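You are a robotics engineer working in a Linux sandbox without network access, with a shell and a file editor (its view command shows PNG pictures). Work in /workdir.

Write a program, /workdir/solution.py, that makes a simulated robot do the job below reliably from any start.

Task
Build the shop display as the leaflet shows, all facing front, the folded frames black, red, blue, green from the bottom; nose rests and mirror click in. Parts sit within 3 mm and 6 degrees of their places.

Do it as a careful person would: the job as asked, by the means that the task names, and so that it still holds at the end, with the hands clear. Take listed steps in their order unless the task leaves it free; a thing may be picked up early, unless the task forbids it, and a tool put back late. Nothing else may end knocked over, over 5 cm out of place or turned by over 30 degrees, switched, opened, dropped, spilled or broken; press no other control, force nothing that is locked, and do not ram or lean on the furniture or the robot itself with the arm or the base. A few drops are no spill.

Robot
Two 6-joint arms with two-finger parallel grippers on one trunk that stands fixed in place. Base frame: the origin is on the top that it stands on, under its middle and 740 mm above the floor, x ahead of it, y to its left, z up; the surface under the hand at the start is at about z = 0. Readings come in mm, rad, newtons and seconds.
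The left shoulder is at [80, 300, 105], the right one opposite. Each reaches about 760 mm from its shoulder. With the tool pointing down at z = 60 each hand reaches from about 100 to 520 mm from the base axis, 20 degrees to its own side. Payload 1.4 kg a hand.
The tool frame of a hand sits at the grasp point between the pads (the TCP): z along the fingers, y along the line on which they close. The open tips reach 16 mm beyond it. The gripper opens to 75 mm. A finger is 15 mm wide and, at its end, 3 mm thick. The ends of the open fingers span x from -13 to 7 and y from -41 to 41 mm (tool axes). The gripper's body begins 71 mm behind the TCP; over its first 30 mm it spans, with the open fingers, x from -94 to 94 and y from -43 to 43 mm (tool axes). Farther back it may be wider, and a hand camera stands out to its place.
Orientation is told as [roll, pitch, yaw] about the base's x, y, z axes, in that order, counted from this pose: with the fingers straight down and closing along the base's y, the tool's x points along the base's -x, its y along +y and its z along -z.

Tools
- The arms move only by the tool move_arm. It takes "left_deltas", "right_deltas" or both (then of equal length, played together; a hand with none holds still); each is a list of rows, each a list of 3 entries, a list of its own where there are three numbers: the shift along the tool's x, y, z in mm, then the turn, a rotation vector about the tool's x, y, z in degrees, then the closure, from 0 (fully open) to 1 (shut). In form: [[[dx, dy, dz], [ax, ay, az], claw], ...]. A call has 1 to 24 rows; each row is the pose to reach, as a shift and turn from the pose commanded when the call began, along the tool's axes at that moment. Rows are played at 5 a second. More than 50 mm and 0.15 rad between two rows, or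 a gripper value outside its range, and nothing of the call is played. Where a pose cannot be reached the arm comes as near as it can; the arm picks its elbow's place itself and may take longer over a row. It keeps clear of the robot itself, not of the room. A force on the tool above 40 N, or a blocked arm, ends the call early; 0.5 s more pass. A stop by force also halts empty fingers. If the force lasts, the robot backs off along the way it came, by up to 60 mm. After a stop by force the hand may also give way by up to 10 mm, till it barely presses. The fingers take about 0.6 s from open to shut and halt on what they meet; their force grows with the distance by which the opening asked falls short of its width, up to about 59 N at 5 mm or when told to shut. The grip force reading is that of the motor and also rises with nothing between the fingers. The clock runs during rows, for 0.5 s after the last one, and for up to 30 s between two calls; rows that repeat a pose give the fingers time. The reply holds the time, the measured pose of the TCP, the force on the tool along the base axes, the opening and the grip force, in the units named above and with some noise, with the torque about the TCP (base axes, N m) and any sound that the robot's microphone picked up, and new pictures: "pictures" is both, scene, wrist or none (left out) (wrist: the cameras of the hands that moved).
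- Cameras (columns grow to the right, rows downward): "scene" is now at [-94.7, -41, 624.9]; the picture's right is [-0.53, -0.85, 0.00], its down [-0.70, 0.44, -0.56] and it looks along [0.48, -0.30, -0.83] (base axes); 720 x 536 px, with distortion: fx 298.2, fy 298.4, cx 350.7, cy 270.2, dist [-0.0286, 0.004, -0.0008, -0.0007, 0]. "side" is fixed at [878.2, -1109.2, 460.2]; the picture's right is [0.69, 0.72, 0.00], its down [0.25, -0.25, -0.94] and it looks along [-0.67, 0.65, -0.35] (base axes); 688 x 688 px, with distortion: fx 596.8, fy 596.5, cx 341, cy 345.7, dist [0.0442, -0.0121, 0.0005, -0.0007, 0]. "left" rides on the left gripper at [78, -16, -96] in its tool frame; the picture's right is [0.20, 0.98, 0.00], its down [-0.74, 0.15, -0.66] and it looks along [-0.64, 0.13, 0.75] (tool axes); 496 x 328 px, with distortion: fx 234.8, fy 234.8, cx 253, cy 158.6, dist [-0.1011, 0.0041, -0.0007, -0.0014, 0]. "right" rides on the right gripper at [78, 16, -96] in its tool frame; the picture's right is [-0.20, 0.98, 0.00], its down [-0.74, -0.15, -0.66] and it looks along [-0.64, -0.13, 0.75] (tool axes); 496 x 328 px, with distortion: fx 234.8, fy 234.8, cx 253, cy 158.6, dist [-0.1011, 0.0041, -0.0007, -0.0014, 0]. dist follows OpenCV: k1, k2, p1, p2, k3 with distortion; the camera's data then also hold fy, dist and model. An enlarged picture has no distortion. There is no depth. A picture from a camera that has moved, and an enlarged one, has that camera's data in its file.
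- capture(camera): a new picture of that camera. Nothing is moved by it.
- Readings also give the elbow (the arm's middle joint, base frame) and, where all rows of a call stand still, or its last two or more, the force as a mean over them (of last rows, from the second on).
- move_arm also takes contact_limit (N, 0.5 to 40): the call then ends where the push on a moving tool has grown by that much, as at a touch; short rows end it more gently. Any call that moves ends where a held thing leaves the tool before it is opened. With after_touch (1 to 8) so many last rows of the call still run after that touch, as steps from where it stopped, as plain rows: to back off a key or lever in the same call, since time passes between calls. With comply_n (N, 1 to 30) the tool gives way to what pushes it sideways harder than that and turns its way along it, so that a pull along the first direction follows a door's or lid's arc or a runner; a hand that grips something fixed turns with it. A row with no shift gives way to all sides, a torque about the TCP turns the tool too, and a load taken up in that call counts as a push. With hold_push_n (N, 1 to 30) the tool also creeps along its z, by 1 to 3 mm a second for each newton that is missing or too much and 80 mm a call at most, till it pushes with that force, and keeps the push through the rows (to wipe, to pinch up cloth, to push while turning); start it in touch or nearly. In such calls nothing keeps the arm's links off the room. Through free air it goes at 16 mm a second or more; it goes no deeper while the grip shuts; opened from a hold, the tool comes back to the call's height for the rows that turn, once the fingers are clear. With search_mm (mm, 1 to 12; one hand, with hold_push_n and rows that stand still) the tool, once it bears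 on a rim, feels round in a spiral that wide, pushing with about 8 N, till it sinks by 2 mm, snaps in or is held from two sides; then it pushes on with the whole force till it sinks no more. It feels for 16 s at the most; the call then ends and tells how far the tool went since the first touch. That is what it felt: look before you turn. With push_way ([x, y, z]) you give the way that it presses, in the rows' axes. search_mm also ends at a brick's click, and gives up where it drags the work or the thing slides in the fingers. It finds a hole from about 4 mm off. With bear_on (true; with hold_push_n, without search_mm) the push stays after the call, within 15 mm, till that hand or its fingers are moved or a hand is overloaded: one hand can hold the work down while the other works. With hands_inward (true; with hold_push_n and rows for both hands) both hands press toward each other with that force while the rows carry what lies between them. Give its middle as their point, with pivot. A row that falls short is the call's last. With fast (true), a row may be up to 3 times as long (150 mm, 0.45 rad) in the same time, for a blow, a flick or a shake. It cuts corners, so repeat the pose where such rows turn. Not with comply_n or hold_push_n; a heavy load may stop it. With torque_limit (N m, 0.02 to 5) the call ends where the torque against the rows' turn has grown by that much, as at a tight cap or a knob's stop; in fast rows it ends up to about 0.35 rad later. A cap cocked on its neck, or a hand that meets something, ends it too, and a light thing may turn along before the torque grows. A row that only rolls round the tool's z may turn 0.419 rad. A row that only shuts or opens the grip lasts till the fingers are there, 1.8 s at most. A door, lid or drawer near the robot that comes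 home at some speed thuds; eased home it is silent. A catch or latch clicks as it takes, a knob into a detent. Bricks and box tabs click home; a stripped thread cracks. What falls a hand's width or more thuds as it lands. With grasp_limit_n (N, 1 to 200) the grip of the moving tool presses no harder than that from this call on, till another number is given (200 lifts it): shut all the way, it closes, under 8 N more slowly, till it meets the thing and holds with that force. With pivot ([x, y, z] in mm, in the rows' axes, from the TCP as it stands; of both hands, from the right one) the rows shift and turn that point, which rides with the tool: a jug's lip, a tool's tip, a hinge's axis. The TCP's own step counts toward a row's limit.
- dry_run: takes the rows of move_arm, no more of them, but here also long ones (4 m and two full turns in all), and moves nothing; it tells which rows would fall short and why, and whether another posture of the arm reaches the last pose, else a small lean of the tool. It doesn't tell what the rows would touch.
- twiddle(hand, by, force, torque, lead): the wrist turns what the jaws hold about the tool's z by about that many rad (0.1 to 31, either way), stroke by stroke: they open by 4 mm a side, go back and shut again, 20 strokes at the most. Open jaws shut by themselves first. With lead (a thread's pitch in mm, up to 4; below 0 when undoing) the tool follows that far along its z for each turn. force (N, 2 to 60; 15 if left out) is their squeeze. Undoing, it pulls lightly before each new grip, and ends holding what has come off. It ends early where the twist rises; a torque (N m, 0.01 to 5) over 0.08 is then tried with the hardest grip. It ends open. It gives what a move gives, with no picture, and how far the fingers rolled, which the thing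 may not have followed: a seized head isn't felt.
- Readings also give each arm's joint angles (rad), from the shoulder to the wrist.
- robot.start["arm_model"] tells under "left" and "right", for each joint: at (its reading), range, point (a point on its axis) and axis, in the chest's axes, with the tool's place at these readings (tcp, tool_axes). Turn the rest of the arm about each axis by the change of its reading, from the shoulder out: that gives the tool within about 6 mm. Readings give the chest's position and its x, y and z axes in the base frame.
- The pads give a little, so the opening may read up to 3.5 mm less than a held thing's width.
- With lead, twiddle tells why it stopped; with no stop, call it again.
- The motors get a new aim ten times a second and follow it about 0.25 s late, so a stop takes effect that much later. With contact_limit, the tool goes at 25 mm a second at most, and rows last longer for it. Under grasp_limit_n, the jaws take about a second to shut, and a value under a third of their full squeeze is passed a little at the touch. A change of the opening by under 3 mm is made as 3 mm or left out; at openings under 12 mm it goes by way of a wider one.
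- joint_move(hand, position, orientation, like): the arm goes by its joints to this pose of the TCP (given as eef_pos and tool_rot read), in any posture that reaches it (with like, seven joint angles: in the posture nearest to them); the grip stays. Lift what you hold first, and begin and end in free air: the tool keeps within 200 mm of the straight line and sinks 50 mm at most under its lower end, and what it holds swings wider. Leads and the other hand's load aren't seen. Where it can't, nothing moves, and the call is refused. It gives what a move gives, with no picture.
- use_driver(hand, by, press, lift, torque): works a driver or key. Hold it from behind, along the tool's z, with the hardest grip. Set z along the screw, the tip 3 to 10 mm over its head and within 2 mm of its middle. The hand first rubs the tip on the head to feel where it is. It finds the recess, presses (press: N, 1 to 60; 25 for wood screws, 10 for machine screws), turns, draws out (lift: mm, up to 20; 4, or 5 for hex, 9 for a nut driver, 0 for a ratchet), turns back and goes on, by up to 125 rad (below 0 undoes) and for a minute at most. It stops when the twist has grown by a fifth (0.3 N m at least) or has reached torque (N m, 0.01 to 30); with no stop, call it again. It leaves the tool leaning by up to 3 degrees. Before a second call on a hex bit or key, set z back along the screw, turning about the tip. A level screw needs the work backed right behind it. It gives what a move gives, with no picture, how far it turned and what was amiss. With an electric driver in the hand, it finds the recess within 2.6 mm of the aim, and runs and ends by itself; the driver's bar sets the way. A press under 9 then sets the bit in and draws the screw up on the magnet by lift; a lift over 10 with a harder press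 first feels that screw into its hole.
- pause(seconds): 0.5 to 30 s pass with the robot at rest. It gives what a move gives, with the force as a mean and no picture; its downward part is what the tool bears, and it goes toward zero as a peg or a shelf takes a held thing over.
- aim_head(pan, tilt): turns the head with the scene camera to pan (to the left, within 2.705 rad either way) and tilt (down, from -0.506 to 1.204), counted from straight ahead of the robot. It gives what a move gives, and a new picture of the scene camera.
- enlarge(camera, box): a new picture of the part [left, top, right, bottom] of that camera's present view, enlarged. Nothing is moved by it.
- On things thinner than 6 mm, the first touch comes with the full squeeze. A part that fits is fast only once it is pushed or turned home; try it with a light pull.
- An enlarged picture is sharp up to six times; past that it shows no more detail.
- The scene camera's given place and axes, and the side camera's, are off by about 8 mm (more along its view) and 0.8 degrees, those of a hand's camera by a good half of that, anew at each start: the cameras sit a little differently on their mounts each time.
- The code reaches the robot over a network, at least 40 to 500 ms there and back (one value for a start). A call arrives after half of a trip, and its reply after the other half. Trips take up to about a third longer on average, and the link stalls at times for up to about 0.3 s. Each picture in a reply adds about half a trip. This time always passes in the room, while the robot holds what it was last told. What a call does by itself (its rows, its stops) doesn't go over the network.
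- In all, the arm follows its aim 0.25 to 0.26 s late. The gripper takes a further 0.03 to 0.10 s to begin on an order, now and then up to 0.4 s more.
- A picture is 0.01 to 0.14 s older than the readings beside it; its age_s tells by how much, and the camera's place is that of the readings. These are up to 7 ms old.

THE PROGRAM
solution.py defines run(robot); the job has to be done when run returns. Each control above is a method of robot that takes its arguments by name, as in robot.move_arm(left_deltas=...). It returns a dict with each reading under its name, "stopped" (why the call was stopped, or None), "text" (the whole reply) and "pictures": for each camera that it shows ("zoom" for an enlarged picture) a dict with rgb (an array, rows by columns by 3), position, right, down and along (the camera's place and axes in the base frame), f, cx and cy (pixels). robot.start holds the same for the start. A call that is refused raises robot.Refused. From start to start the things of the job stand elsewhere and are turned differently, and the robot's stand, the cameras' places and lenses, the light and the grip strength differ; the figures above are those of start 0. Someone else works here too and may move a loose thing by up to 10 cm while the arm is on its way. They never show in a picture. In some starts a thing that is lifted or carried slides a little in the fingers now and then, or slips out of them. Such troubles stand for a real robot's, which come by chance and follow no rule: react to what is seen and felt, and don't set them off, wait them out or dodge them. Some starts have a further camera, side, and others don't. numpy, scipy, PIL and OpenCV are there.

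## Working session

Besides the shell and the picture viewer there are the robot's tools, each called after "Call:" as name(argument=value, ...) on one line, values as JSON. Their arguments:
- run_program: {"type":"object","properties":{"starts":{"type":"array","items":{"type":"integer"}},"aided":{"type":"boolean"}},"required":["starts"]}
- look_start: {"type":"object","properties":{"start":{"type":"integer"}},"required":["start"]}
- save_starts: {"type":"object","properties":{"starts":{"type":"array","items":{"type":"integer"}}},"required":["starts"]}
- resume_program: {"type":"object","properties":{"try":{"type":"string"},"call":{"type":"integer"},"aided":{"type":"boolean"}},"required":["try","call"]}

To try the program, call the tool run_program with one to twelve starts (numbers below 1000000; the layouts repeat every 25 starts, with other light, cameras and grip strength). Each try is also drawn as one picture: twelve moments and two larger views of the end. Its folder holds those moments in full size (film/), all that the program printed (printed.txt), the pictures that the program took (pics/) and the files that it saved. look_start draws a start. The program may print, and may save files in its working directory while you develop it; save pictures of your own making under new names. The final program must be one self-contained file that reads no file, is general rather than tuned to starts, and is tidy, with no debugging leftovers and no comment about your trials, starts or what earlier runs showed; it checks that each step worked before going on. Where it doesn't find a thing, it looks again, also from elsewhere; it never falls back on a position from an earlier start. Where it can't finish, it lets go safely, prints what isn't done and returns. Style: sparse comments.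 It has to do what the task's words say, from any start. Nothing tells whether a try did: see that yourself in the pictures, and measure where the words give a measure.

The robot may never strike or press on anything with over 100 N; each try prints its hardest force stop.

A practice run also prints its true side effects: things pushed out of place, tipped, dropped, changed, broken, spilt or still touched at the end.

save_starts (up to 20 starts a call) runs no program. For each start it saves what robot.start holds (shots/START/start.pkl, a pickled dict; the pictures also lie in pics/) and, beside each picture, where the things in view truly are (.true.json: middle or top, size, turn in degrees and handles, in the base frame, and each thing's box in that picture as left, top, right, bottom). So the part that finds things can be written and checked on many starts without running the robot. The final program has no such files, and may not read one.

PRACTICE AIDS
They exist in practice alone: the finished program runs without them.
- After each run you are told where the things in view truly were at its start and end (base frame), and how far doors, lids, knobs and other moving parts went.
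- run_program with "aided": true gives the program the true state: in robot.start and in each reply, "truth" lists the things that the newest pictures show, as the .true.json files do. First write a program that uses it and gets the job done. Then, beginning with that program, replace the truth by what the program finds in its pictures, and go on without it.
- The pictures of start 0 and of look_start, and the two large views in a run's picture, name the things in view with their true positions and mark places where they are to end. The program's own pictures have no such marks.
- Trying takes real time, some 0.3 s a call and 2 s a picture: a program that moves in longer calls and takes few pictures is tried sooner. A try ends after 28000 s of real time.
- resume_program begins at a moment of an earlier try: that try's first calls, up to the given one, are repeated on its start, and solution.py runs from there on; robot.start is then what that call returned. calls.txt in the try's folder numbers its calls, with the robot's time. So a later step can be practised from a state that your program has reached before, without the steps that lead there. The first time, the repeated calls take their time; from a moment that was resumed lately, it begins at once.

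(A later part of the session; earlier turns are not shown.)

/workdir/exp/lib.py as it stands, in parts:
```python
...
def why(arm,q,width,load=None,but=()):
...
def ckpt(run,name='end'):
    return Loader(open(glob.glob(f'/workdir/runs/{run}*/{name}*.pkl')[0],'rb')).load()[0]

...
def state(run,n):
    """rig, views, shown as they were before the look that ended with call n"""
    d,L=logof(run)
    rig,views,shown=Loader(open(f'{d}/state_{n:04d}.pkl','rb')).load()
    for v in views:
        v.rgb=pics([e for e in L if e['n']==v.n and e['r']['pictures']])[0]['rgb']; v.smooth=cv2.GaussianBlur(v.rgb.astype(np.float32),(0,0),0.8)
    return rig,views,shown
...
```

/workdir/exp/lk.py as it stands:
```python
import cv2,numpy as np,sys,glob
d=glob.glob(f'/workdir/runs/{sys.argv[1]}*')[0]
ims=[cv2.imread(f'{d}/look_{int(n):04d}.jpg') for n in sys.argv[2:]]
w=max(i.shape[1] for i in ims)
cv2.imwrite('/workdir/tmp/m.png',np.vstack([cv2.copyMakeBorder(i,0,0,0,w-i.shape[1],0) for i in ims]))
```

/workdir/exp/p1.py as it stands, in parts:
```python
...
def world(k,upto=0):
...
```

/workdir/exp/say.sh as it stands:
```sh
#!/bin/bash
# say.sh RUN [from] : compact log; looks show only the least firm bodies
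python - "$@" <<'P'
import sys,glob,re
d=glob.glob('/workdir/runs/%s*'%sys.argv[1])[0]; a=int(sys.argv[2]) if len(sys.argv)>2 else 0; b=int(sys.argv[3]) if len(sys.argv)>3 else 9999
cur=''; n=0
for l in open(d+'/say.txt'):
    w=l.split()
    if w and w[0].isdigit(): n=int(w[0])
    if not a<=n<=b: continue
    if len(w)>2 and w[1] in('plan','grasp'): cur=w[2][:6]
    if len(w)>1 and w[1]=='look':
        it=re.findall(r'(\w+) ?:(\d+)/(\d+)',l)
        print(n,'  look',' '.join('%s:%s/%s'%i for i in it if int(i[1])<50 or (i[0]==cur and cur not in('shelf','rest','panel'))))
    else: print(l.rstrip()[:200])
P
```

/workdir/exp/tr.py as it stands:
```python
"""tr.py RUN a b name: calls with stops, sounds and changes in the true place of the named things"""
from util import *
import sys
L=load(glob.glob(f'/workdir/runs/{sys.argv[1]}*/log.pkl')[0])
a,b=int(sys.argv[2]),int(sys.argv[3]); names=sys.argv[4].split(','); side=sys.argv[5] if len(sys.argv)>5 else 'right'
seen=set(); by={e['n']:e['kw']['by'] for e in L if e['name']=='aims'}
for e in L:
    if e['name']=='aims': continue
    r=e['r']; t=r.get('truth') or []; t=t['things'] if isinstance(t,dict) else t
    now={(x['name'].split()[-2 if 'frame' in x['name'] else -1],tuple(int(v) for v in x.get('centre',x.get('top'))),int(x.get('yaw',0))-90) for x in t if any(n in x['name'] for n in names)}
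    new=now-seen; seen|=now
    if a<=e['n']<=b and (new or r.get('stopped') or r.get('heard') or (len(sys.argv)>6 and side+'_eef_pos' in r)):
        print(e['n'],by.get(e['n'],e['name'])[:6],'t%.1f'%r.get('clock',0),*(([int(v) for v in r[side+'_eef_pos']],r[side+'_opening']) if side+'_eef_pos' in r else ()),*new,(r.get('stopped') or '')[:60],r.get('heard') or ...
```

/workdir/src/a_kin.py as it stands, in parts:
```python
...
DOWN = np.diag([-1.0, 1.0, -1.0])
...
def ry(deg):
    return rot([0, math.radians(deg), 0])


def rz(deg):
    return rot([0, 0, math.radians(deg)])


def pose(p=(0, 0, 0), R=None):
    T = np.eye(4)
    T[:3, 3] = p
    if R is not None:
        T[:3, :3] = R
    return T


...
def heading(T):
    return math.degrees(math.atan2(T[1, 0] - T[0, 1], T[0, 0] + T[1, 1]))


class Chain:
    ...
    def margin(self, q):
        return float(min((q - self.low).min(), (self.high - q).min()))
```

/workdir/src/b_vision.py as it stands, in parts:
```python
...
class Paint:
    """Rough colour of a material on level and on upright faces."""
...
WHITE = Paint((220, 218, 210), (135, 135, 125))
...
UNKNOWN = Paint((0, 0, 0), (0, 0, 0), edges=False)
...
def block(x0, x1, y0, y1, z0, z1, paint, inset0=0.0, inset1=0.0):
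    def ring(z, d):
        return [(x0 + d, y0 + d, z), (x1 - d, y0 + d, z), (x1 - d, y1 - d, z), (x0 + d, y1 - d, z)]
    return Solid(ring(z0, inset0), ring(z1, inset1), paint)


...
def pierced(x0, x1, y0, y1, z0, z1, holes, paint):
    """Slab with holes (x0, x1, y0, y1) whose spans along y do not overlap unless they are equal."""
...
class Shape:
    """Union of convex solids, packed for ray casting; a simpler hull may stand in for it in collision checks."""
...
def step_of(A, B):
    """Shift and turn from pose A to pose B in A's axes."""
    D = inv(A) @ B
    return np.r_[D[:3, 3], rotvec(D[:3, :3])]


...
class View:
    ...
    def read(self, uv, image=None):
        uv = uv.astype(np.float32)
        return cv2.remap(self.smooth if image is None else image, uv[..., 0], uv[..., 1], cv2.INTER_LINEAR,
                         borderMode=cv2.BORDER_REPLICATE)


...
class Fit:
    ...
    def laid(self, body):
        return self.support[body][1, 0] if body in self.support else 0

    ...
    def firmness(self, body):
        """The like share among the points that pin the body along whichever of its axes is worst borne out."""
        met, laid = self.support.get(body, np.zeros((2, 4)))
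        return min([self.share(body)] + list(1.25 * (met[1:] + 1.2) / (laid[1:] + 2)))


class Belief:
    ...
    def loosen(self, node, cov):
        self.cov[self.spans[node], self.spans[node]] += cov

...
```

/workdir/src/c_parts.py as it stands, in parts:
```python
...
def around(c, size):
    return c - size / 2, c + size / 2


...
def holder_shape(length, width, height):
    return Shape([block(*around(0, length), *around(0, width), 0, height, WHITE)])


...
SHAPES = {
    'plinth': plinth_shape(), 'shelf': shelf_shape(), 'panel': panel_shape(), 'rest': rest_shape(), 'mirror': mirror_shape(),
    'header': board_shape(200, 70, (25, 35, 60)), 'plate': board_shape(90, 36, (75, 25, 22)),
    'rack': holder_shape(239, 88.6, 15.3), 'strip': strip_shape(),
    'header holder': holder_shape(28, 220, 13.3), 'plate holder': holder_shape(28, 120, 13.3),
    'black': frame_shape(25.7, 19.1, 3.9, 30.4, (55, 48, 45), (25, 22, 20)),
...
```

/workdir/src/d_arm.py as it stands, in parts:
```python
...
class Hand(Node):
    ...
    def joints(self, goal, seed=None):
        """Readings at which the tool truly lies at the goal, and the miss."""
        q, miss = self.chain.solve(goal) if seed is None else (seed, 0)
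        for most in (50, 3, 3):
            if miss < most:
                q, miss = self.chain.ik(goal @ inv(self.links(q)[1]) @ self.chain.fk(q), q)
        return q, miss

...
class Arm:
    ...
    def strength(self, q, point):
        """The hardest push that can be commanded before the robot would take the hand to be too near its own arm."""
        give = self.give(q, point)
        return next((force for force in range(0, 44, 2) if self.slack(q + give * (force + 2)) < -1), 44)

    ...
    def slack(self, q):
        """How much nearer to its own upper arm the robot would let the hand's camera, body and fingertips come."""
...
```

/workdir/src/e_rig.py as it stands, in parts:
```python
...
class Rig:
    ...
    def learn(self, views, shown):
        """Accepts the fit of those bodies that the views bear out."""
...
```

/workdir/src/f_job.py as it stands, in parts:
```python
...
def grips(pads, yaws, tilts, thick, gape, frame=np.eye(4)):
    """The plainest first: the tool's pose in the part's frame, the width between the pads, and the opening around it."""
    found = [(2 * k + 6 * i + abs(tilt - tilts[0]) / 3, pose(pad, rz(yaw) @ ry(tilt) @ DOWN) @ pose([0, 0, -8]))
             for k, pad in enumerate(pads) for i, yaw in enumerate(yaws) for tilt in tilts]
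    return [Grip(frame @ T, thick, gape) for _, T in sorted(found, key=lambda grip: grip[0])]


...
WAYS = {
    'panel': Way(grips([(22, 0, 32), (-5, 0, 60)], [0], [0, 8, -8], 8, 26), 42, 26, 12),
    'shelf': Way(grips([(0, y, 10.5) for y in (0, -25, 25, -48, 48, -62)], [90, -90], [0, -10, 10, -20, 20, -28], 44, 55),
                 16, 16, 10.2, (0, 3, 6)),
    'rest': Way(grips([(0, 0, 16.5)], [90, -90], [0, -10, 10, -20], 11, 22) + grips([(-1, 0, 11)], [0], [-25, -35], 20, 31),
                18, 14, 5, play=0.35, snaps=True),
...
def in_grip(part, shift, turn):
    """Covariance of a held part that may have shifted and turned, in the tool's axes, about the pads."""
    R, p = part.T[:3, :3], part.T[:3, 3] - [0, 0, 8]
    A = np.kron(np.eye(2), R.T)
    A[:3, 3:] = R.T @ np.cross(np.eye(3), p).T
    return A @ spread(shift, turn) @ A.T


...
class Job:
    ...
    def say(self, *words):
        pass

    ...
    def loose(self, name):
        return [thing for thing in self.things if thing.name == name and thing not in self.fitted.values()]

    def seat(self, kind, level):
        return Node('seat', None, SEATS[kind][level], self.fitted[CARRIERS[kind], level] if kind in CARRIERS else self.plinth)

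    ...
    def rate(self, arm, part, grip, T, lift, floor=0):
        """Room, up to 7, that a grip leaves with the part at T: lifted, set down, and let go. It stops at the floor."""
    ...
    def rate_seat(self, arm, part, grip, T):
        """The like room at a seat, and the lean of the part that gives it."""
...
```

```bash
cd /workdir; python exp/sum.py 033
```

```text
## 033_start75
 [0 expectstri] [0 calibrate] [18 panel0]hs [55 panel1]hs [98 shelf0]hs [138 shelf1]hs [174 shelf2]hs [216 shelf3]hs [252 rest0]hpppS [294 rest1]hpppS [341 rest2]hpppppS
[395 rest3]hpppppppps !466 the rest does not sit well! hpppppppps !527 the rest does not sit well! hpppppppps !584 the rest does not sit well! hpppppppps !642 the rest does not sit well! hpppppppps !699 the rest does not sit well! hhppppS
[764 expectblac] [764 plate0] {798 found 1 black [ 277.1 -721.13 -0. ] 4.68}  {799 found 1 blue [ 229.47 -698.35 -0. ] -11.52}  {800 found 1 green [ 363.76 -721.53 -0.02] 3.45} hs
[850 stage0] [850 stage1] [850 stage2] [850 stage3] R held[-0.5 -4.0 -2.0 | -0.9 -1.0 -2.8]hs [896 header0]hhhhs [1016 mirror0]hpppppS [1068 frame0]hs [1112 frame1]hs
[1156 frame2]hs [1206 frame3]hs [1256 inspectfra]True 0.43 0.19 [1261 inspectfra]True 1.21 0.59 [1266 inspectfra]True 0.81 0.74 [1271 inspectfra]True 0.75 0.59
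[1276 inspecthea]True 0.81 0.47
## 033_start76
 [0 expectstri] [0 calibrate] [18 panel0]hs [63 panel1]hs [105 shelf0]hs [141 shelf1]hs [184 shelf2]hs [222 shelf3]hs [277 rest0]hpppS [326 rest1]hpppS
[372 rest2]hpppS [425 rest3]hpppS [477 expectblac] [477 plate0] {510 found 1 black [ 217.76 -673.43 0. ] -2.05}  {511 found 1 blue [ 174.2 -690.65 -0. ] -0.11}  {512 found 1 green [ 310.68 -740.34 -0.02] -31.96}  !554 the right arm was stopped: stopped in row 8 (right hand): the held thi!  {578 found 0 plate [118.24 -6.07 -0.07] -0.81}  !588 no grip reaches the plate!  !589 no grip reaches the plate!  !590 no grip reaches the plate!  !591 no grip reaches the plate!  !592 no grip reaches the plate!  !593 no grip reaches the plate!  {593 GAVE UP} 
## 033_start77
 [0 expectstri] [0 calibrate] [18 panel0]hs [58 panel1]hDDDDDDDs [124 shelf0]hs [169 shelf1]hs [207 shelf2] !225 the right arm was stopped: stopped in row 6 (right hand): the held thi!  {234 found 0 shelf [261.84 -25.91 0.67] -0.67} hs
[276 shelf3] !284 the shelf is not where it was seen!  {294 found 0 shelf [119.14 -48.58 0.69] 0.57}  R !304 no room for the left arm where it is to go!  R !305 no room for the left arm where it is to go!  R !306 no room for the left arm where it is to go!  R !307 no room for the left arm where it is to go!  R !308 no room for the left arm where it is to go!  R !309 no room for the left arm where it is to go!  {309 GAVE UP} 
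## 033_start78
 [0 expectstri] [0 calibrate] [18 panel0]hs [63 panel1]hs [103 shelf0]hs [148 shelf1]hs [185 shelf2]hs [218 shelf3]hs [256 rest0]hpppS [307 rest1]hhpppS
[367 rest2]hppppS [423 rest3]hppS [475 expectblac] [475 plate0] {511 found 1 red [ 432.74 -717.29 -0.03] 22.95}  {513 found 1 blue [ 247.68 -718.9 -0. ] 0.96}  {516 found 1 green [ 340.67 -726.5 0.01] 15.45}  !516 no grip reaches the plate!  !517 no grip reaches the plate!  !518 no grip reaches the plate!  !519 no grip reaches the plate!  !520 no grip reaches the plate!  !521 no grip reaches the plate!  !522 no grip reaches the plate!  {522 GAVE UP} 
## 033_start79
 [0 expectstri] [0 calibrate] [18 panel0]hs [60 panel1]hDDDDDs [119 shelf0]hs [163 shelf1]hs [198 shelf2]hs [233 shelf3]hs [270 rest0]hppS [313 rest1]hpppS
[361 rest2]hppS [403 rest3]hppS [453 expectblac] [453 plate0] {488 found 1 black [ 305.29 -736.07 0. ] -17.88}  {489 found 1 red [ 442.12 -647.84 -0.01] -8.05}  {490 found 1 blue [ 215.71 -669.86 0. ] -22.53}  {492 found 1 green [ 379.52 -723.64 0.01] -17.02}  held[1.3 5.7 -2.9 | 7.3 -2.0 -1.0]hs
[549 stage0] [549 stage1] Rhs [589 stage2] [589 stage3] Rhs [630 header0] held[-4.0 1.1 -0.3 | 0.6 3.5 0.1]hhhs [709 mirror0]hpppS [750 frame0]hhs [806 frame1]hhs
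[859 frame2]hs [901 frame3]hs [944 inspectfra]True 0.90 0.55 [949 inspectfra]True 0.63 0.48 [954 inspectfra]True 0.85 0.63 [959 inspectfra]True 0.75 0.19
[964 inspecthea]True 0.98 0.46
## 033_start80
 [0 expectstri] [0 calibrate] {12 found 1 rack [ 280.12 -537.39 0.01] -0.56}  [26 panel0]hs [72 panel1]hDDDDDs [131 shelf0]hs [175 shelf1]hs [212 shelf2] !221 the shelf is not where it was seen!  {227 found 0 shelf [355.21 -94.82 1.02] -4.91} hs
[270 shelf3]hs [308 rest0]hppS [359 rest1]hppS [403 rest2]hpppS [448 rest3]hpppppppps !506 the rest does not sit well! hpppppppps !564 the rest does not sit well! hpppppppps !622 the rest does not sit well! hpppppppps !681 the rest does not sit well! hpppS
[725 expectblac] [725 plate0] {759 found 1 black [ 284.6 -667.67 0.01] -3.32}  {760 found 1 red [ 435.64 -662.32 -0.01] -0.83}  {761 found 1 blue [ 216.32 -677.21 0. ] -16.33}  {762 found 1 green [ 388.47 -722.67 0. ] 7.55}  held[0.9 3.0 -10.3 | 6.5 -1.9 -0.1]hs
[832 stage0] [832 stage1] Rhs [874 stage2] [874 stage3] Rhs [913 header0]hhhs [1003 mirror0]hppppS [1045 frame0]hs [1095 frame1]hs [1140 frame2]hhs [1199 frame3]hhs
[1262 inspectfra]True 0.53 0.21 [1267 inspectfra]True 0.79 0.53 [1272 inspectfra]True 0.61 0.83 [1277 inspectfra]True 0.53 0.43 [1282 inspecthea]True 0.59 0.44
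## 033_start81
 [0 expectstri] [0 calibrate] [18 panel0]hhs [79 panel1]hs [125 shelf0]hs [167 shelf1]hs [205 shelf2]hs [241 shelf3]hs [280 rest0]hpppS [328 rest1]hpppS
[380 rest2]hppS [429 rest3]hpppppppps !494 the rest does not sit well! hpppppppps !553 the rest does not sit well! hpppppppps !620 the rest does not sit well! hpppppppps !682 the rest does not sit well! hpppppppps !743 the rest does not sit well! hpppppppps !802 the rest does not sit well! hpppppppps !866 the rest does not sit well!  {866 GAVE UP} 
## 033_start82
 [0 expectstri] [0 calibrate] [18 panel0]hs [60 panel1]hhs [115 shelf0]hs [155 shelf1]hs [195 shelf2] Rhshs [274 shelf3]hs [314 rest0]hppS [361 rest1]hpppS
[409 rest2]hpppS [462 rest3]hpppS [507 expectblac] [507 plate0] {542 found 1 black [ 310.73 -714.66 0. ] -5.15}  {543 found 1 red [ 453.74 -683.64 -0.01] -3.13}  {544 found 1 blue [ 214.23 -675.49 -0. ] -23.85}  {545 found 1 green [ 386.82 -729.37 0.01] -8.29}  held[1.5 2.3 -8.6 | 5.8 -2.7 -0.4]hs
[608 stage0] [608 stage1] Rhs [646 stage2] [646 stage3] Rhs [689 header0]hhhs [774 mirror0]hppppS [816 frame0]hhs [881 frame1]hhs [941 frame2]hs [987 frame3]hs
[1055 inspectfra]True 1.36 0.14 [1060 inspectfra]True 0.82 0.38 [1065 inspectfra]True 1.22 0.76 [1070 inspectfra]True 0.92 0.52 [1075 inspecthea]True 0.59 0.35
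```

```bash
cd /workdir && exp/say.sh 033_start76 510 590 | cut -c1-170; exp/say.sh 033_start80 760 830 | cut -c1-170; cd exp; python tr.py 033_start76 540 560 plate right all | cut -c1-200 | tail -30
```

```text
510 note found 1 black [ 217.76 -673.43    0.  ] -2.05
511 note found 1 blue [ 174.2  -690.65   -0.  ] -0.11
512 note found 1 green [ 310.68 -740.34   -0.02] -31.96
512 plan plate 7.00 [  92.   -686.66    2.93]
519   look plate:95/286 plate:88/46
526   look plate:97/279 plate:81/46
531 grasp plate [-0.8 0.2 -0.4 | -0.1 -0.2 0.2]
532 closed 3.20
537   look plate:95/175 plate:52/111
537 held [-0.1 0.2 -0.4 | -0.0 -0.1 -0.3]
544   look plate:90/100
549   look plate:89/93
553   look plate:90/93
554 trouble the right arm was stopped: stopped in row 8 (right hand): the held thing left the tool; the commanded pose is now the measured one
564   look plate:99/271 plate:27/61
568   look plate:99/271 plate:21/64
572   look plate:100/271 plate:19/52
578 note found 0 plate [118.24  -6.07  -0.07] -0.81
584   look plate:8/60
588   look plate:29/118
588 plan plate 0.50 [118.39  -6.11  -0.07]
588 trouble no grip reaches the plate
589 plan plate 0.50 [118.39  -6.11  -0.07]
589 trouble no grip reaches the plate
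590 plan plate 0.50 [118.39  -6.11  -0.07]
590 trouble no grip reaches the plate
760 note found 1 red [ 435.64 -662.32   -0.01] -0.83
761 note found 1 blue [ 216.32 -677.21    0.  ] -16.33
762 note found 1 green [ 388.47 -722.67    0.  ] 7.55
762 plan plate 7.00 [ 121.79 -687.8     2.94]
769   look plate:98/213 plate:85/27
776   look plate:100/204 plate:76/24
778 grasp plate [0.0 0.5 -0.9 | -0.2 -0.0 0.3]
779 closed 2.90
784   look plate:99/197 plate:42/63
788   look plate:99/198 plate:76/71
788 held [0.9 3.0 -10.3 | 6.5 -1.9 -0.1]
795   look plate:55/129
800   look plate:23/103
804   look plate:67/101
812   look plate:81/127
819   look plate:85/122
823 hover 0 [0. 0.] [0.1 1.6 -0.4 | 2.3 -0.4 0.0] [0.3  0.36 0.33]
824 dipped [-0.55 -0.1  -2.11] [-2.8  1.2  0.2]
825 lowered [0.3 -0.6 -0.7 | 0.2 0.1 0.1] [3.3 1.4 0.7]
540 settle t1172.3 [443, -363, 70] 3.2 ('plate', (443, -358, 50), 1)  
541 pause t1173.8 [443, -363, 70] 3.2  
543 captur t0.0 ('plate', (444, -358, 50), 1)  
545 slide t1179.2 [445, -366, 62] 3.2 ('plate', (445, -359, 41), 0)  
546 pause t1180.7 [445, -366, 62] 3.2  
550 pause t1185.7 [444, -366, 62] 3.2  
552 captur t0.0 ('plate', (445, -360, 41), 0)  
554 trim t1191.6 [444, -367, 61] 0.0 ('plate', (445, -360, 25), 0) stopped in row 8 (right hand): the held thing left the tool; 
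555 pause t1193.6 [445, -366, 62] 0.0  
556 joint_ t1194.8 [445, -366, 62] 0.0  
557 grip t1196.6 [445, -366, 62] 4.0  
558 grip t1198.3 [445, -366, 62] 16.0  
559 slide t1201.4 [443, -366, 83] 16.0  
560 follow t1207.2 [89, -653, 161] 16.0  
```

```bash
cd /workdir && grep -h -A12 "plan plate" runs/02[68]*/say.txt runs/03[23]*/say.txt | grep -E "plan plate|held|grasp plate" | cut -c1-100; cd exp; python lk.py 033_start80 769 775 783
```

```text
524 plan plate 7.00 [  90.2  -687.42    2.91]
544 grasp plate [-0.5 0.0 -0.5 | -0.6 0.5 0.5]
550 held [-0.1 -0.4 -0.7 | -0.9 -0.0 -0.3]
550 plan plate 7.00 [ 120.4  -687.21    2.9 ]
572 grasp plate [0.0 0.5 0.2 | 0.1 -0.1 -0.6]
582 held [1.2 -1.2 -1.6 | -0.1 -2.4 -0.6]
448 plan plate 7.00 [ 119.36 -686.21    2.9 ]
465 grasp plate [0.1 0.3 -0.4 | -0.1 -0.1 0.1]
475 held [-0.1 -0.4 -0.6 | -0.2 -0.0 -0.4]
530 plan plate 7.00 [ 120.74 -687.23    2.94]
546 grasp plate [0.2 0.1 0.7 | 0.6 0.3 0.7]
556 held [0.4 1.6 -5.9 | 3.9 -1.1 -0.5]
800 plan plate 7.00 [ 112.83 -687.22    2.89]
814 grasp plate [0.2 -0.3 -0.4 | -0.6 0.3 -0.1]
824 held [0.0 -0.2 -0.9 | -0.5 -0.1 -0.1]
512 plan plate 7.00 [  92.   -686.66    2.93]
531 grasp plate [-0.8 0.2 -0.4 | -0.1 -0.2 0.2]
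537 held [-0.1 0.2 -0.4 | -0.0 -0.1 -0.3]
554 trouble the right arm was stopped: stopped in row 8 (right hand): the held thing left the tool; 
588 plan plate 0.50 [118.39  -6.11  -0.07]
589 plan plate 0.50 [118.39  -6.11  -0.07]
590 plan plate 0.50 [118.39  -6.11  -0.07]
591 plan plate 0.50 [118.39  -6.11  -0.07]
592 plan plate 0.50 [118.39  -6.11  -0.07]
593 plan plate 0.50 [118.39  -6.11  -0.07]
516 plan plate 0.50 [ 121.76 -685.84    2.91]
517 plan plate 0.50 [ 121.76 -685.84    2.91]
518 plan plate 0.50 [ 121.76 -685.84    2.91]
519 plan plate 0.50 [ 121.76 -685.84    2.91]
520 plan plate 0.50 [ 121.76 -685.84    2.91]
521 plan plate 0.50 [ 121.76 -685.84    2.91]
522 plan plate 0.50 [ 121.76 -685.84    2.91]
492 plan plate 7.00 [ 127.01 -686.32    2.91]
507 grasp plate [-0.1 -0.2 0.1 | -0.1 0.3 -0.3]
517 held [1.3 5.7 -2.9 | 7.3 -2.0 -1.0]
762 plan plate 7.00 [ 121.79 -687.8     2.94]
778 grasp plate [0.0 0.5 -0.9 | -0.2 -0.0 0.3]
788 held [0.9 3.0 -10.3 | 6.5 -1.9 -0.1]
545 plan plate 7.00 [ 121.47 -688.85    2.89]
561 grasp plate [0.5 -0.9 -0.1 | 0.3 -0.2 0.2]
571 held [1.5 2.3 -8.6 | 5.8 -2.7 -0.4][ WARN:0@0.013] global loadsave.cpp:275 findDecoder imread_('/workdir/runs/033_start80/look_0775.jpg'): can't open/read file: check file path/integrity
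[ WARN:0@0.013] global loadsave.cpp:275 findDecoder imread_('/workdir/runs/033_start80/look_0783.jpg'): can't open/read file: check file path/integrity
Traceback (most recent call last):
  File "/workdir/exp/lk.py", line 4, in <module>
    w=max(i.shape[1] for i in ims)
  File "/workdir/exp/lk.py", line 4, in <genexpr>
    w=max(i.shape[1] for i in ims)
          ^^^^^^^
AttributeError: 'NoneType' object has no attribute 'shape'
```

```bash
cd /workdir/exp; python tr.py 033_start80 775 790 plate right all | cut -c1-200; python tr.py 033_start76 527 538 plate right all | cut -c1-200;  python lk.py 033_start80 776 784 788; cat aims.py
```

```text
777 slide t1376.4 [121, -681, 48] 16.3  
778 trim t1378.7 [122, -681, 46] 16.3  
779 grip t1380.7 [122, -680, 47] 2.9 ('plate', (115, -685, 21), -1)  
780 slide t1383.6 [122, -680, 68] 2.9 ('plate', (115, -685, 42), -1)  
781 pause t1384.7 [122, -680, 68] 2.9  
785 pause t1386.8 [122, -680, 69] 2.9  
789 move_a t1392.1 [360, -532, 124] 2.9 ('plate', (357, -536, 103), 2)  
790 follow t1395.7 [429, -346, 76] 2.9 ('plate', (427, -348, 57), 1)  
527 slide t1139.7 [93, -709, 50] 16.0  
528 trim t1142.3 [93, -708, 47] 16.0  
529 trim t1144.9 [93, -707, 43] 16.0  
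530 trim t1147.5 [92, -704, 45] 16.0  
531 trim t1150.1 [94, -708, 45] 16.0  
532 grip t1152.6 [94, -707, 45] 3.2  
533 slide t1155.9 [94, -707, 64] 3.2 ('plate', (115, -685, 40), 0)  
534 pause t1157.4 [94, -707, 64] 3.2  
538 move_a t1164.5 [359, -536, 135] 3.2 ('plate', (366, -521, 115), 1)  
from util import *
import sys
L=load(glob.glob(f'/workdir/runs/{sys.argv[1]}*/log.pkl')[0])
a,b=int(sys.argv[2]),int(sys.argv[3])
np.set_printoptions(precision=0,suppress=True)
last=None
for e in L:
    if 'right_eef_pos' in e['r']: last=e['r']
    if a<=e['n']<=b and e['name']=='aims':
        k=e['kw']; g=k['goal']
        print(e['n'],k['by'][:6],'q',k['q']*1e3,'aim-q',(k['aims'][-1]-k['sag']-k['q'])*1e3,'sag',k['sag']*1e3,'F',np.array(last[k['side']+'_wrist_force']),*(('miss',(g-k['q'])*1e3) if k['by']=='trim' else ()))
```

View /workdir/tmp/m.png

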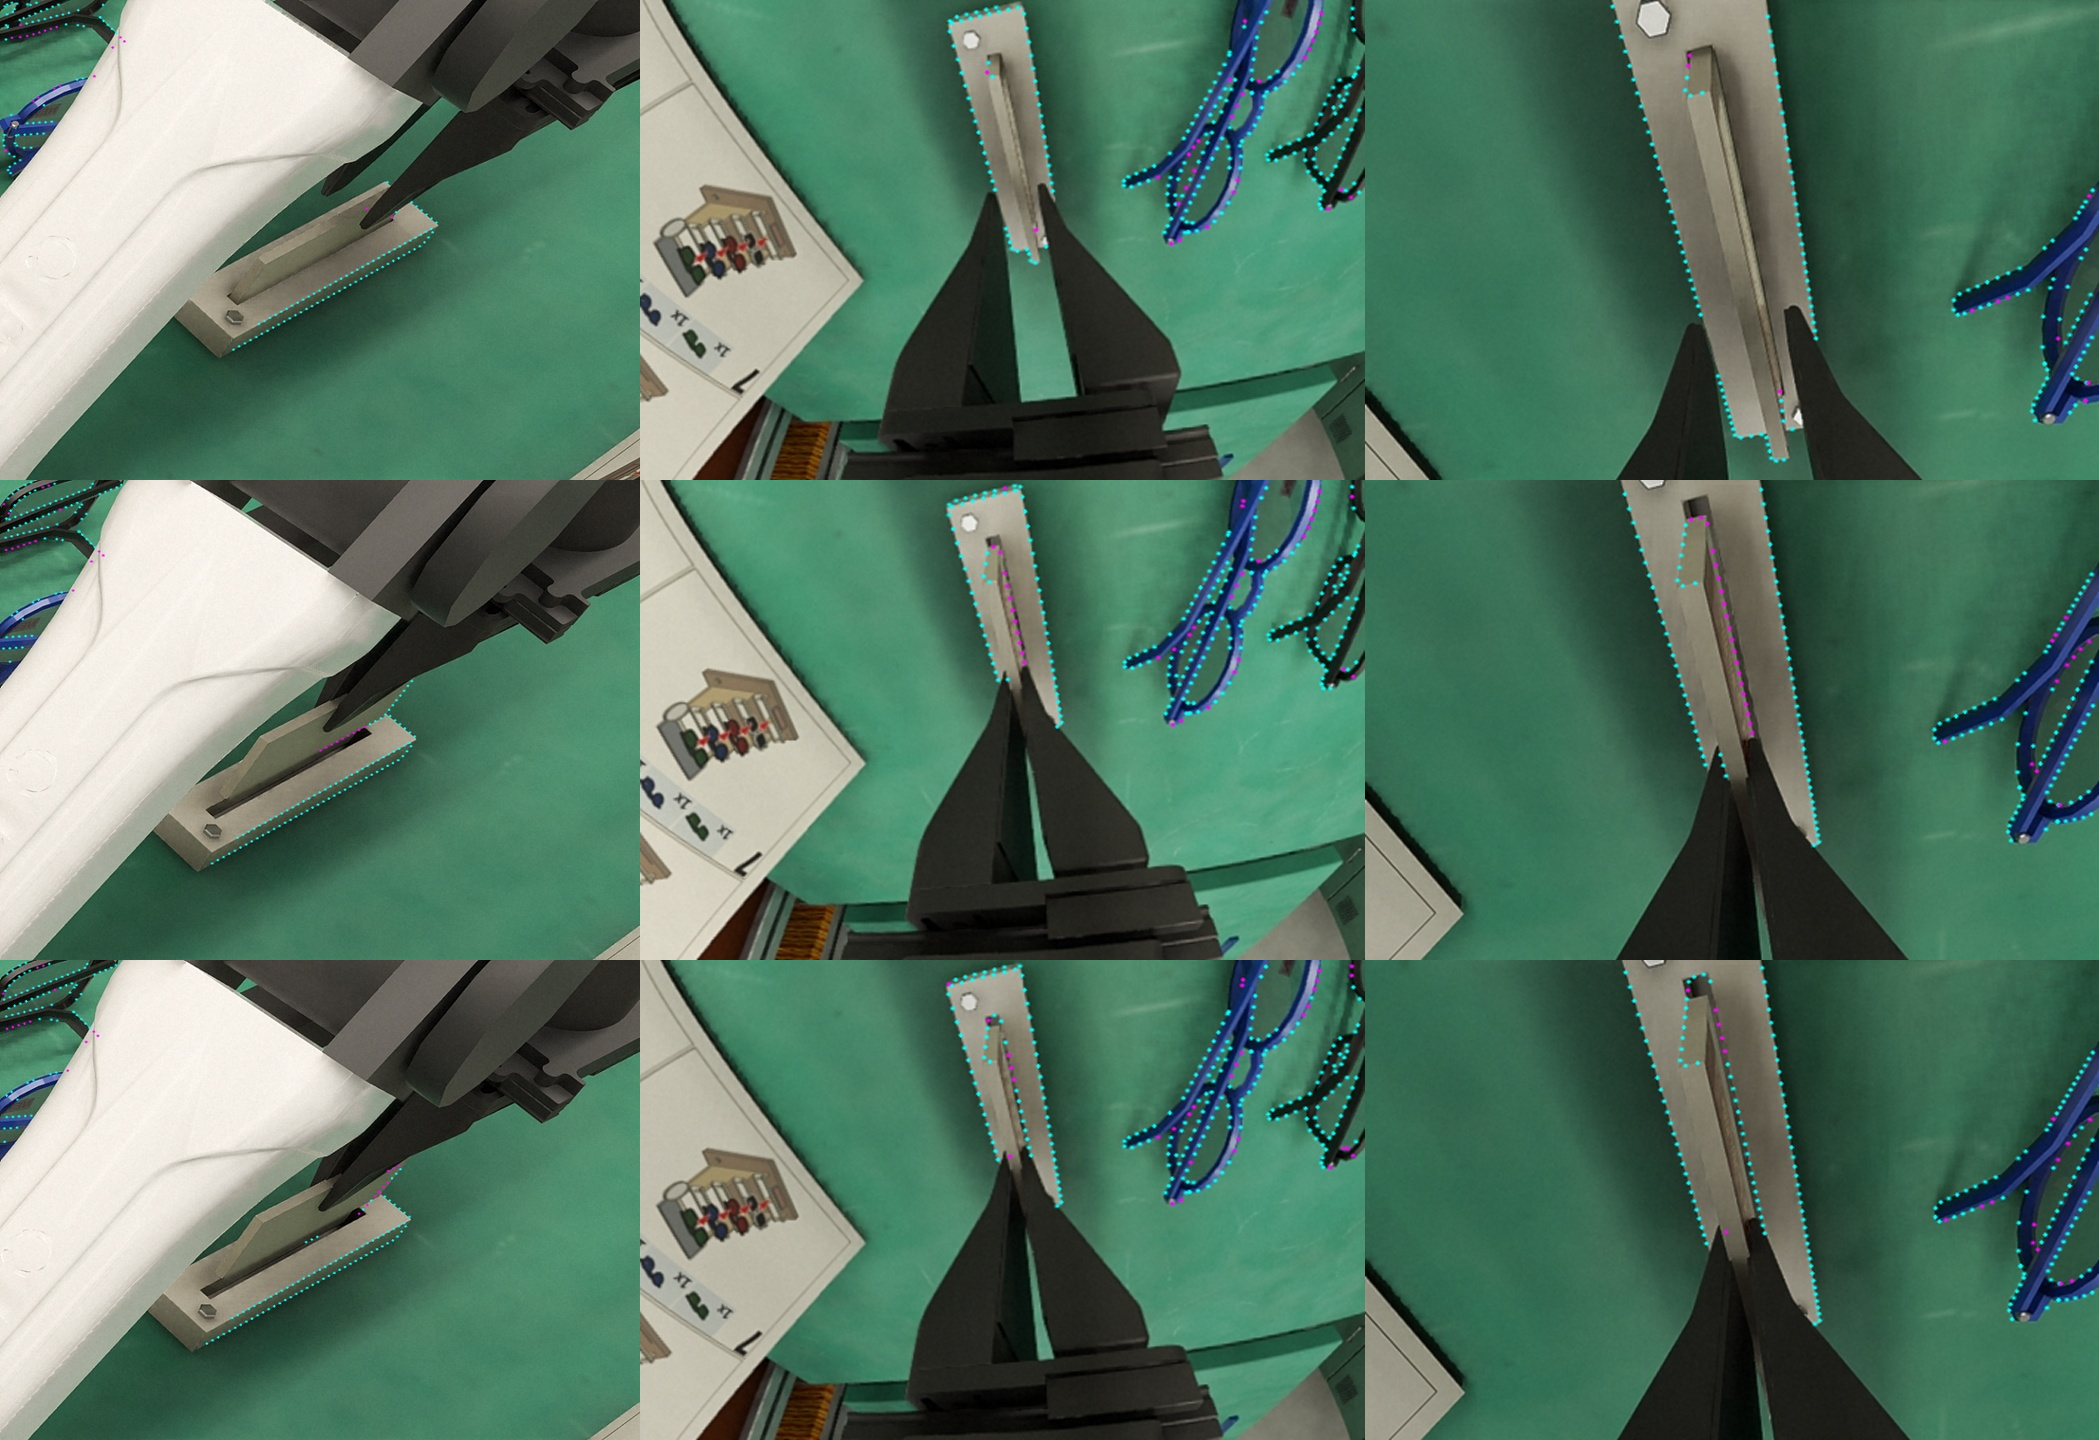

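```bash
cd /workdir/exp; cat > h1.py <<'E'
from lib import *
job=ckpt('033_start78')
for t in job.things: print(t.name,t.world()[:3,3],'%.0f'%heading(t.world()))
p=job.loose('plate')[0]; arm=job.right; seat=job.seat('plate',0).world()
for g in WAYS['plate'].grips[:8]:
    print(job.rate_seat(arm,p,g,seat),job.rate(arm,p,g,p.world(),20))
    q=arm.hand.joints(p.world()@g.T)[0]; print('   ',why(arm,q,16,None,[p]))
    q=arm.hand.joints(seat@g.T)[0]; print('   ',why(arm,q,16,None,[p]))
E
python h1.py
```

```text
strip [292.18  94.25   0.06] -0
mirror [152.06  95.25  13.54] -0
rest [ 363.84 -363.89   71.66] -4
rest [ 421.85 -367.42   41.71] -4
rest [ 247.7  -356.47  131.73] -4
rest [ 306.22 -360.33  101.87] -4
plinth [ 317.53 -345.96   19.56] -4
rack [ 292.82 -531.09    0.25] -0
panel [ 310.06 -276.96   19.46] -4
panel [ 299.62 -443.19   19.17] -4
shelf [ 409.85 -366.61   36.06] -4
shelf [ 351.91 -362.98   66.02] -4
shelf [ 235.75 -355.73  126.18] -4
shelf [ 294.23 -359.41   96.19] -4
header holder [125.87 -64.73   0.1 ] -0
header [125.87 -64.71   2.91] -0
plate holder [ 121.78 -685.96   -0.02] -0
plate [ 121.76 -685.84    2.91] -0
black [ 439.93 -379.     -0.  ] -4
red [ 432.66 -717.22   -0.03] 23
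blue [ 247.69 -718.82   -0.  ] 1
green [ 340.67 -726.5     0.01] 15
(0, 0) 7
    m0.31(J4) f2-plate holder:10.6 f1-plate holder:10.6
    m0.37(J4) f2-black:-6.6 f2-shelf:3.1 f2-rest:5.7 f2-plinth:9.0
(0, 0) 7
    m0.37(J4) f2-plate holder:10.5 f1-plate holder:10.5
    m0.38(J4) f2-black:-6.0 f2-shelf:3.2 f2-rest:5.7 f2-plinth:9.0
(0, 0) 7
    m0.57(J4) f2-plate holder:8.9 f1-plate holder:8.9
    m0.39(J4) f2-black:-6.5 f2-shelf:3.1 f2-rest:4.8 f1-plinth:7.7
(0, 0) -17.88855303887545
    m0.02(J4) f2-plate holder:9.8 f1-plate holder:9.8
    m0.33(J4) f2-black:-6.6 f2-shelf:2.7 f2-rest:4.7 f1-plinth:7.8
(0, 0) 7
    m0.60(J1) f2-plate holder:9.2 f1-plate holder:9.2
    m0.39(J4) f2-black:-5.8 f2-shelf:3.2 f2-rest:4.8 f1-plinth:7.7
(0, 0) 6.175679836464743
    m0.12(J4) f2-plate holder:9.4 f1-plate holder:9.4
    m0.36(J4) f2-black:-6.5 f2-shelf:2.8 f2-rest:4.1 f2-plinth:8.2
(0, 0) -444.6955006162021
    m0.00(J6) f2-plate holder:6.9 f1-plate holder:11.7 f2-blue:15.7 hand-blue:16.0
    m0.38(J4) f1-black:-6.6 f1-shelf:3.1 f1-rest:5.7 f2-plinth:9.0
(0, 0) 7
    m0.60(J1) f2-plate holder:8.6 f1-plate holder:8.6
    m0.40(J4) f2-black:-5.3 f2-shelf:2.9 f2-rest:5.1 f1-plinth:6.0
```

```bash
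cd /workdir; exp/say.sh 033_start81 429 560 | grep -v look | cut -c1-170; exp/say.sh 033_start75 690 764 | grep -v look | cut -c1-170;  cd exp; cat > h2.py <<'E'
from lib import *
import sys
for run,k in (('033_start81',11),('033_start75',11),('033_start80',11),('033_start76',11),('033_start78',11),('033_start79',11),('033_start82',11)):
    job=ckpt(run,'ckpt_%02d'%k); arm=job.right; seat=job.seat('rest',3).world()
    print(run,seat[:3,3],end=' | ')
    for yaw in (0,):
      for t in (-25,-15,0,10,20,30):
        T=seat@pose([0,0,11 if t<-10 else 18],rz(yaw)@ry(t)@DOWN)@pose([0,0,-8 if t<-10 else -16]); q,miss=arm.hand.joints(T)
        print('t%d:%d(%.0f,%.2f)'%(t,arm.strength(q,seat[:3,3]),arm.slack(q),arm.chain.margin(q)),end=' ')
    print()
E
python h2.py
```

```text
429 seated rest [0.0 0.0 0.0 | 0.0 0.0 0.0] 1.00 snap
429 == 11 install rest 3
429 plan rest 4.00 [338.34  91.98  13.5 ]
446 grasp rest [-0.3 0.2 0.2 | -0.5 0.7 -0.1]
447 closed 19.00
452 held [0.2 0.0 0.1 | 0.1 -0.3 -0.3]
468 hover 0 [0. 0.] [-0.2 -0.2 -0.1 | 0.3 0.3 -0.0] [0.36 0.31 0.31]
470 dipped [ 0.63  0.16 -3.41] [-1.5  1.1  0.1]
471 lowered [0.4 -0.3 1.6 | -0.4 -0.2 -0.0] [0.8 0.4 3.1]
472 press 14 [ 237.89 -343.72  133.53] [-0.2 -0.2  1.3]
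473 press 20 [ 237.8  -344.11  133.61] [0.2 0.1 0.4]
474 press 26 [ 237.7  -344.54  133.44] [0.  0.8 1. ]
476 press 32 [ 237.43 -344.43  133.53] [-0.3  0.2 -0.5]
478 press 38 [ 237.41 -343.6   133.37] [-0.1 -1.7  1.1]
480 press 44 [ 237.19 -343.7   133.38] [0.  0.3 1.5]
484 press 32 [ 237.03 -343.58  133.48] [ 0.  -0.6 -0.4]
486 press 44 [ 237.   -343.52  133.53] [-0.1 -1.  -0.5]
494 seated rest [0.0 0.1 1.3 | -0.1 0.2 -0.4] 1.00
494 trouble the rest does not sit well
495 plan rest 4.00 [ 237.46 -344.04  133.05]
510 grasp rest [-0.6 -0.2 -0.8 | 0.2 0.7 0.8]
511 closed 18.90
516 held [-0.5 0.1 -0.8 | -0.3 -0.0 0.3]
528 hover 0 [0. 0.] [-0.1 -0.0 0.5 | -0.5 0.2 0.3] [0.29 0.25 0.25]
529 dipped [ 0.54  0.41 -3.53] [-0.7  0.6 -0.3]
530 lowered [0.4 0.0 1.4 | -0.0 -0.5 -0.0] [ 0.6 -1.2  2.9]
531 press 14 [ 237.62 -344.64  133.18] [-0.3  1.7  1.3]
532 press 20 [ 237.56 -344.78  133.09] [0.5 0.5 2.2]
533 press 26 [ 237.67 -344.23  133.29] [-0.1  0.5  0.8]
535 press 32 [ 237.75 -344.15  133.22] [-1.3 -0.7  1.2]
537 press 38 [ 237.62 -344.36  133.21] [ 0.2 -0.7  1. ]
539 press 44 [ 237.33 -344.81  133.32] [-0.4  1.   1.2]
543 press 32 [ 237.43 -343.89  133.48] [-1.5 -0.3  0.2]
545 press 44 [ 237.47 -344.11  133.45] [-0.6  1.   1.3]
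553 seated rest [-0.0 0.1 1.3 | -0.1 0.0 -0.2] 1.00
553 trouble the rest does not sit well
554 plan rest 4.00 [ 237.51 -344.23  132.94]
691 press 44 [ 249.19 -339.94  133.19] [ 0.3 -1.8  0.7]
699 seated rest [0.0 0.1 1.2 | -0.0 0.2 -0.4] 1.00
699 trouble the rest does not sit well
700 plan rest 3.67 [ 249.51 -340.71  132.72]
714 grasp rest [-0.7 0.0 -0.7 | -0.2 0.3 0.0]
715 closed 19.40
720 held [-0.3 0.1 -0.7 | 0.1 -0.0 0.1]
737 hover 0 [0. 0.] [-0.1 -0.5 0.3 | -0.6 0.8 0.2] [0.37 0.33 0.35]
740 dipped [ 0.21 -1.79  0.4 ] [-3.3  2.5  4.6]
753 hover 0 [0. 0.] [-0.1 0.0 -0.4 | -0.2 0.2 0.1] [0.39 0.34 0.35]
754 dipped [ 0.21  0.62 -2.83] [-1.  -0.2  0.3]
755 lowered [-0.1 0.4 1.3 | -0.0 -0.3 0.1] [-0.3 -0.4  3.7]
756 press 14 [ 249.63 -340.23  132.85] [-0.7 -1.   1.4]
757 press 20 [ 249.64 -340.23  132.91] [-1.2 -0.5  0.2]
758 press 26 [ 249.65 -340.16  132.91] [-1.1 -0.7 -0.3]
760 press 32 [ 249.74 -340.45  131.72] [-0.3 -1.6  0.3] snap
764 seated rest [0.0 0.0 0.0 | 0.0 0.0 0.0] 1.00 snap
764 == 12 expect black red blue green
764 == 13 install plate 0
033_start81 [ 237.48 -344.27  131.81] | t-25:24(32,0.38) t-15:44(39,0.27) t0:44(43,0.04) t10:44(42,0.00) t20:44(42,0.00) t30:44(43,0.00) 
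033_start75 [ 248.78 -340.79  131.87] | t-25:24(29,0.41) t-15:44(36,0.29) t0:44(40,0.05) t10:44(39,0.00) t20:44(40,0.00) t30:44(40,0.00) 
033_start80 [ 232.04 -357.19  131.75] | t-25:28(30,0.34) t-15:44(37,0.23) t0:44(40,0.01) t10:44(40,0.00) t20:44(40,0.00) t30:44(41,0.00) 
033_start76 [ 226.01 -362.05  131.74] | t-25:36(39,0.41) t-15:44(44,0.33) t0:44(46,0.11) t10:44(42,0.00) t20:44(42,0.00) t30:44(41,0.00) 
033_start78 [ 247.4  -356.57  131.73] | t-25:24(32,0.38) t-15:44(39,0.26) t0:44(42,0.02) t10:44(42,0.00) t20:44(43,0.00) t30:44(43,0.00) 
033_start79 [ 243.92 -361.    131.66] | t-25:38(38,0.36) t-15:44(44,0.24) t0:44(45,0.00) t10:44(45,0.00) t20:44(45,0.00) t30:44(45,0.00) 
033_start82 [ 222.89 -346.04  131.7 ] | t-25:30(26,0.32) t-15:44(31,0.22) t0:44(36,0.01) t10:44(35,0.00) t20:44(35,0.00) t30:44(35,0.00) 
```

```bash
cd /workdir/exp; cat > h3.py <<'E'
from lib import *
import sys,re
def variant(slot,face):
    def holder(width,board):
        if not slot: return holder_shape(28,width,13.3)
        floor=block(-14,14,*around(0,width),0,3,Paint((70,70,66),WHITE.side))
        return Shape(pierced(-14,14,*around(0,width),3,13.3,[around(0,4.8)+around(0,board+0.8)],WHITE)+[floor],[block(-14,14,*around(0,width),0,13.3,WHITE)])
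    def board(width,height,col):
        y=width/2
        return Shape([block(-2,2,-y,y,0,height,WHITE),block(1,2.05,2-y,y-2,2,height-2,Paint(col,col) if face else UNKNOWN)])
    SHAPES.update({'header holder':holder(220,200),'plate holder':holder(120,90),'header':board(200,70,(25,35,60)),'plate':board(90,36,(75,25,22))})
runs=['032_start28','032_start55','033_start75','033_start76','033_start79','033_start80','033_start82']
def cases(name):
    for run in runs:
        S=open(glob.glob(f'/workdir/runs/{run}*')[0]+'/say.txt').read().split('\n')
        for i,l in enumerate(S):
            if ' grasp %s'%name in l:
                yield run,[int(m.split()[0]) for m in S[i:i+4] if ' look ' in m][0]
if __name__=='__main__':
  for name in ('plate','header'):
    for run,n in cases(name):
        out=''
        for slot,face in ((0,1),(1,1),(1,0)):
            variant(slot,face)
            rig,views,shown=state(run,n); p=[b for b in shown if b.name==name][0]; T0=p.T.copy()
            fit=rig.learn(views,shown); out+=' | %2d/%3d'%(100*fit.firmness(p),fit.laid(p))
            rig,views,shown=state(run,n); p=[b for b in shown if b.name==name][0]
            rig.belief.loosen(p,in_grip(p,[6,.5,6],[1.5,8,1.5])); fit=rig.learn(views,shown); d=step_of(T0,p.T)
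            out+=' w%2d %5.1f %5.1f %5.1f'%(100*fit.firmness(p),d[1],d[2],np.degrees(d[3]))
        print(name,run,n,out,flush=True)
E
time python h3.py
```

```text
plate 032_start28 471  | 43/ 62 w44  -1.6  -0.6  -1.6 | 83/ 37 w83  -0.1   0.2  -0.2 | 89/ 32 w90  -0.1   0.1  -0.2
plate 032_start55 552  | 42/ 70 w46   1.2  -6.2   0.8 | 92/ 34 w92   0.1   0.3  -0.3 | 92/ 34 w92   0.1   0.2  -0.3
plate 033_start75 820  | 35/ 76 w23   0.0   0.0   0.0 | 69/ 43 w60  -0.2   0.3  -0.3 | 84/ 34 w48  -0.7   0.1  -0.6
plate 033_start76 537  | 52/111 w36   1.2 -11.5  -6.3 | 82/ 76 w82  -0.6   0.1  -0.4 | 91/ 67 w92  -0.7   0.0  -0.4
plate 033_start79 513  | 38/ 46 w85   5.6  -1.7   6.9 | 72/ 29 w75  -0.5   0.1  -0.3 | 86/ 22 w86  -0.5  -0.0  -0.3
plate 033_start80 784  | 42/ 63 w68   4.2  -6.3   8.4 | 84/ 36 w88   0.3   0.7  -0.3 | 90/ 31 w88   0.3   0.7  -0.3
plate 033_start82 567  | 37/ 81 w60   1.4  -9.5   3.1 | 77/ 34 w77  -0.3   0.4  -0.6 | 78/ 32 w78  -0.3   0.4  -0.6
header 032_start28 615  | 91/221 w91  -0.1   0.9  -0.0 | 99/218 w99  -0.1   0.7  -0.0 | 99/218 w99  -0.1   0.7  -0.0
header 032_start28 641  | 77/191 w76  -0.8   0.5   0.1 | 77/191 w76  -0.8   0.5   0.1 | 77/191 w76  -0.8   0.5   0.1
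header 033_start75 913  | 72/194 w57   2.6  -1.1   2.4 | 79/196 w72   0.3   0.7   0.3 | 79/196 w72   0.3   0.7   0.3
header 033_start75 939  | 90/179 w37  11.5  -0.2   0.1 | 90/179 w37  11.5  -0.2   0.1 | 90/179 w37  11.5  -0.2   0.1
header 033_start79 647  | 70/215 w67   0.0   0.9   0.0 | 73/196 w73   0.0   0.7   0.1 | 73/196 w73   0.0   0.7   0.1
header 033_start79 673  | 64/128 w52  -0.9   2.5  -0.4 | 64/128 w52  -0.9   2.5  -0.4 | 64/128 w52  -0.9   2.5  -0.4
header 033_start80 930  | 87/217 w46  -0.4  -3.1  -2.7 | 92/150 w91   0.6   1.4   0.1 | 92/150 w91   0.6   1.4   0.1
header 033_start80 957  | 72/ 79 w77  -0.3   1.6   0.2 | 72/ 79 w77  -0.3   1.6   0.2 | 72/ 79 w77  -0.3   1.6   0.2
header 033_start82 707  | 75/203 w86  -0.4  -1.1  -0.3 | 81/207 w82  -0.2   0.7   0.2 | 81/207 w82  -0.2   0.7   0.2
header 033_start82 735  | 72/129 w63  -0.7  10.0  -1.9 | 72/129 w63  -0.7  10.0  -1.9 | 72/129 w63  -0.7  10.0  -1.9
real	1m3.242s
user	1m43.558s
sys	0m1.526s
```

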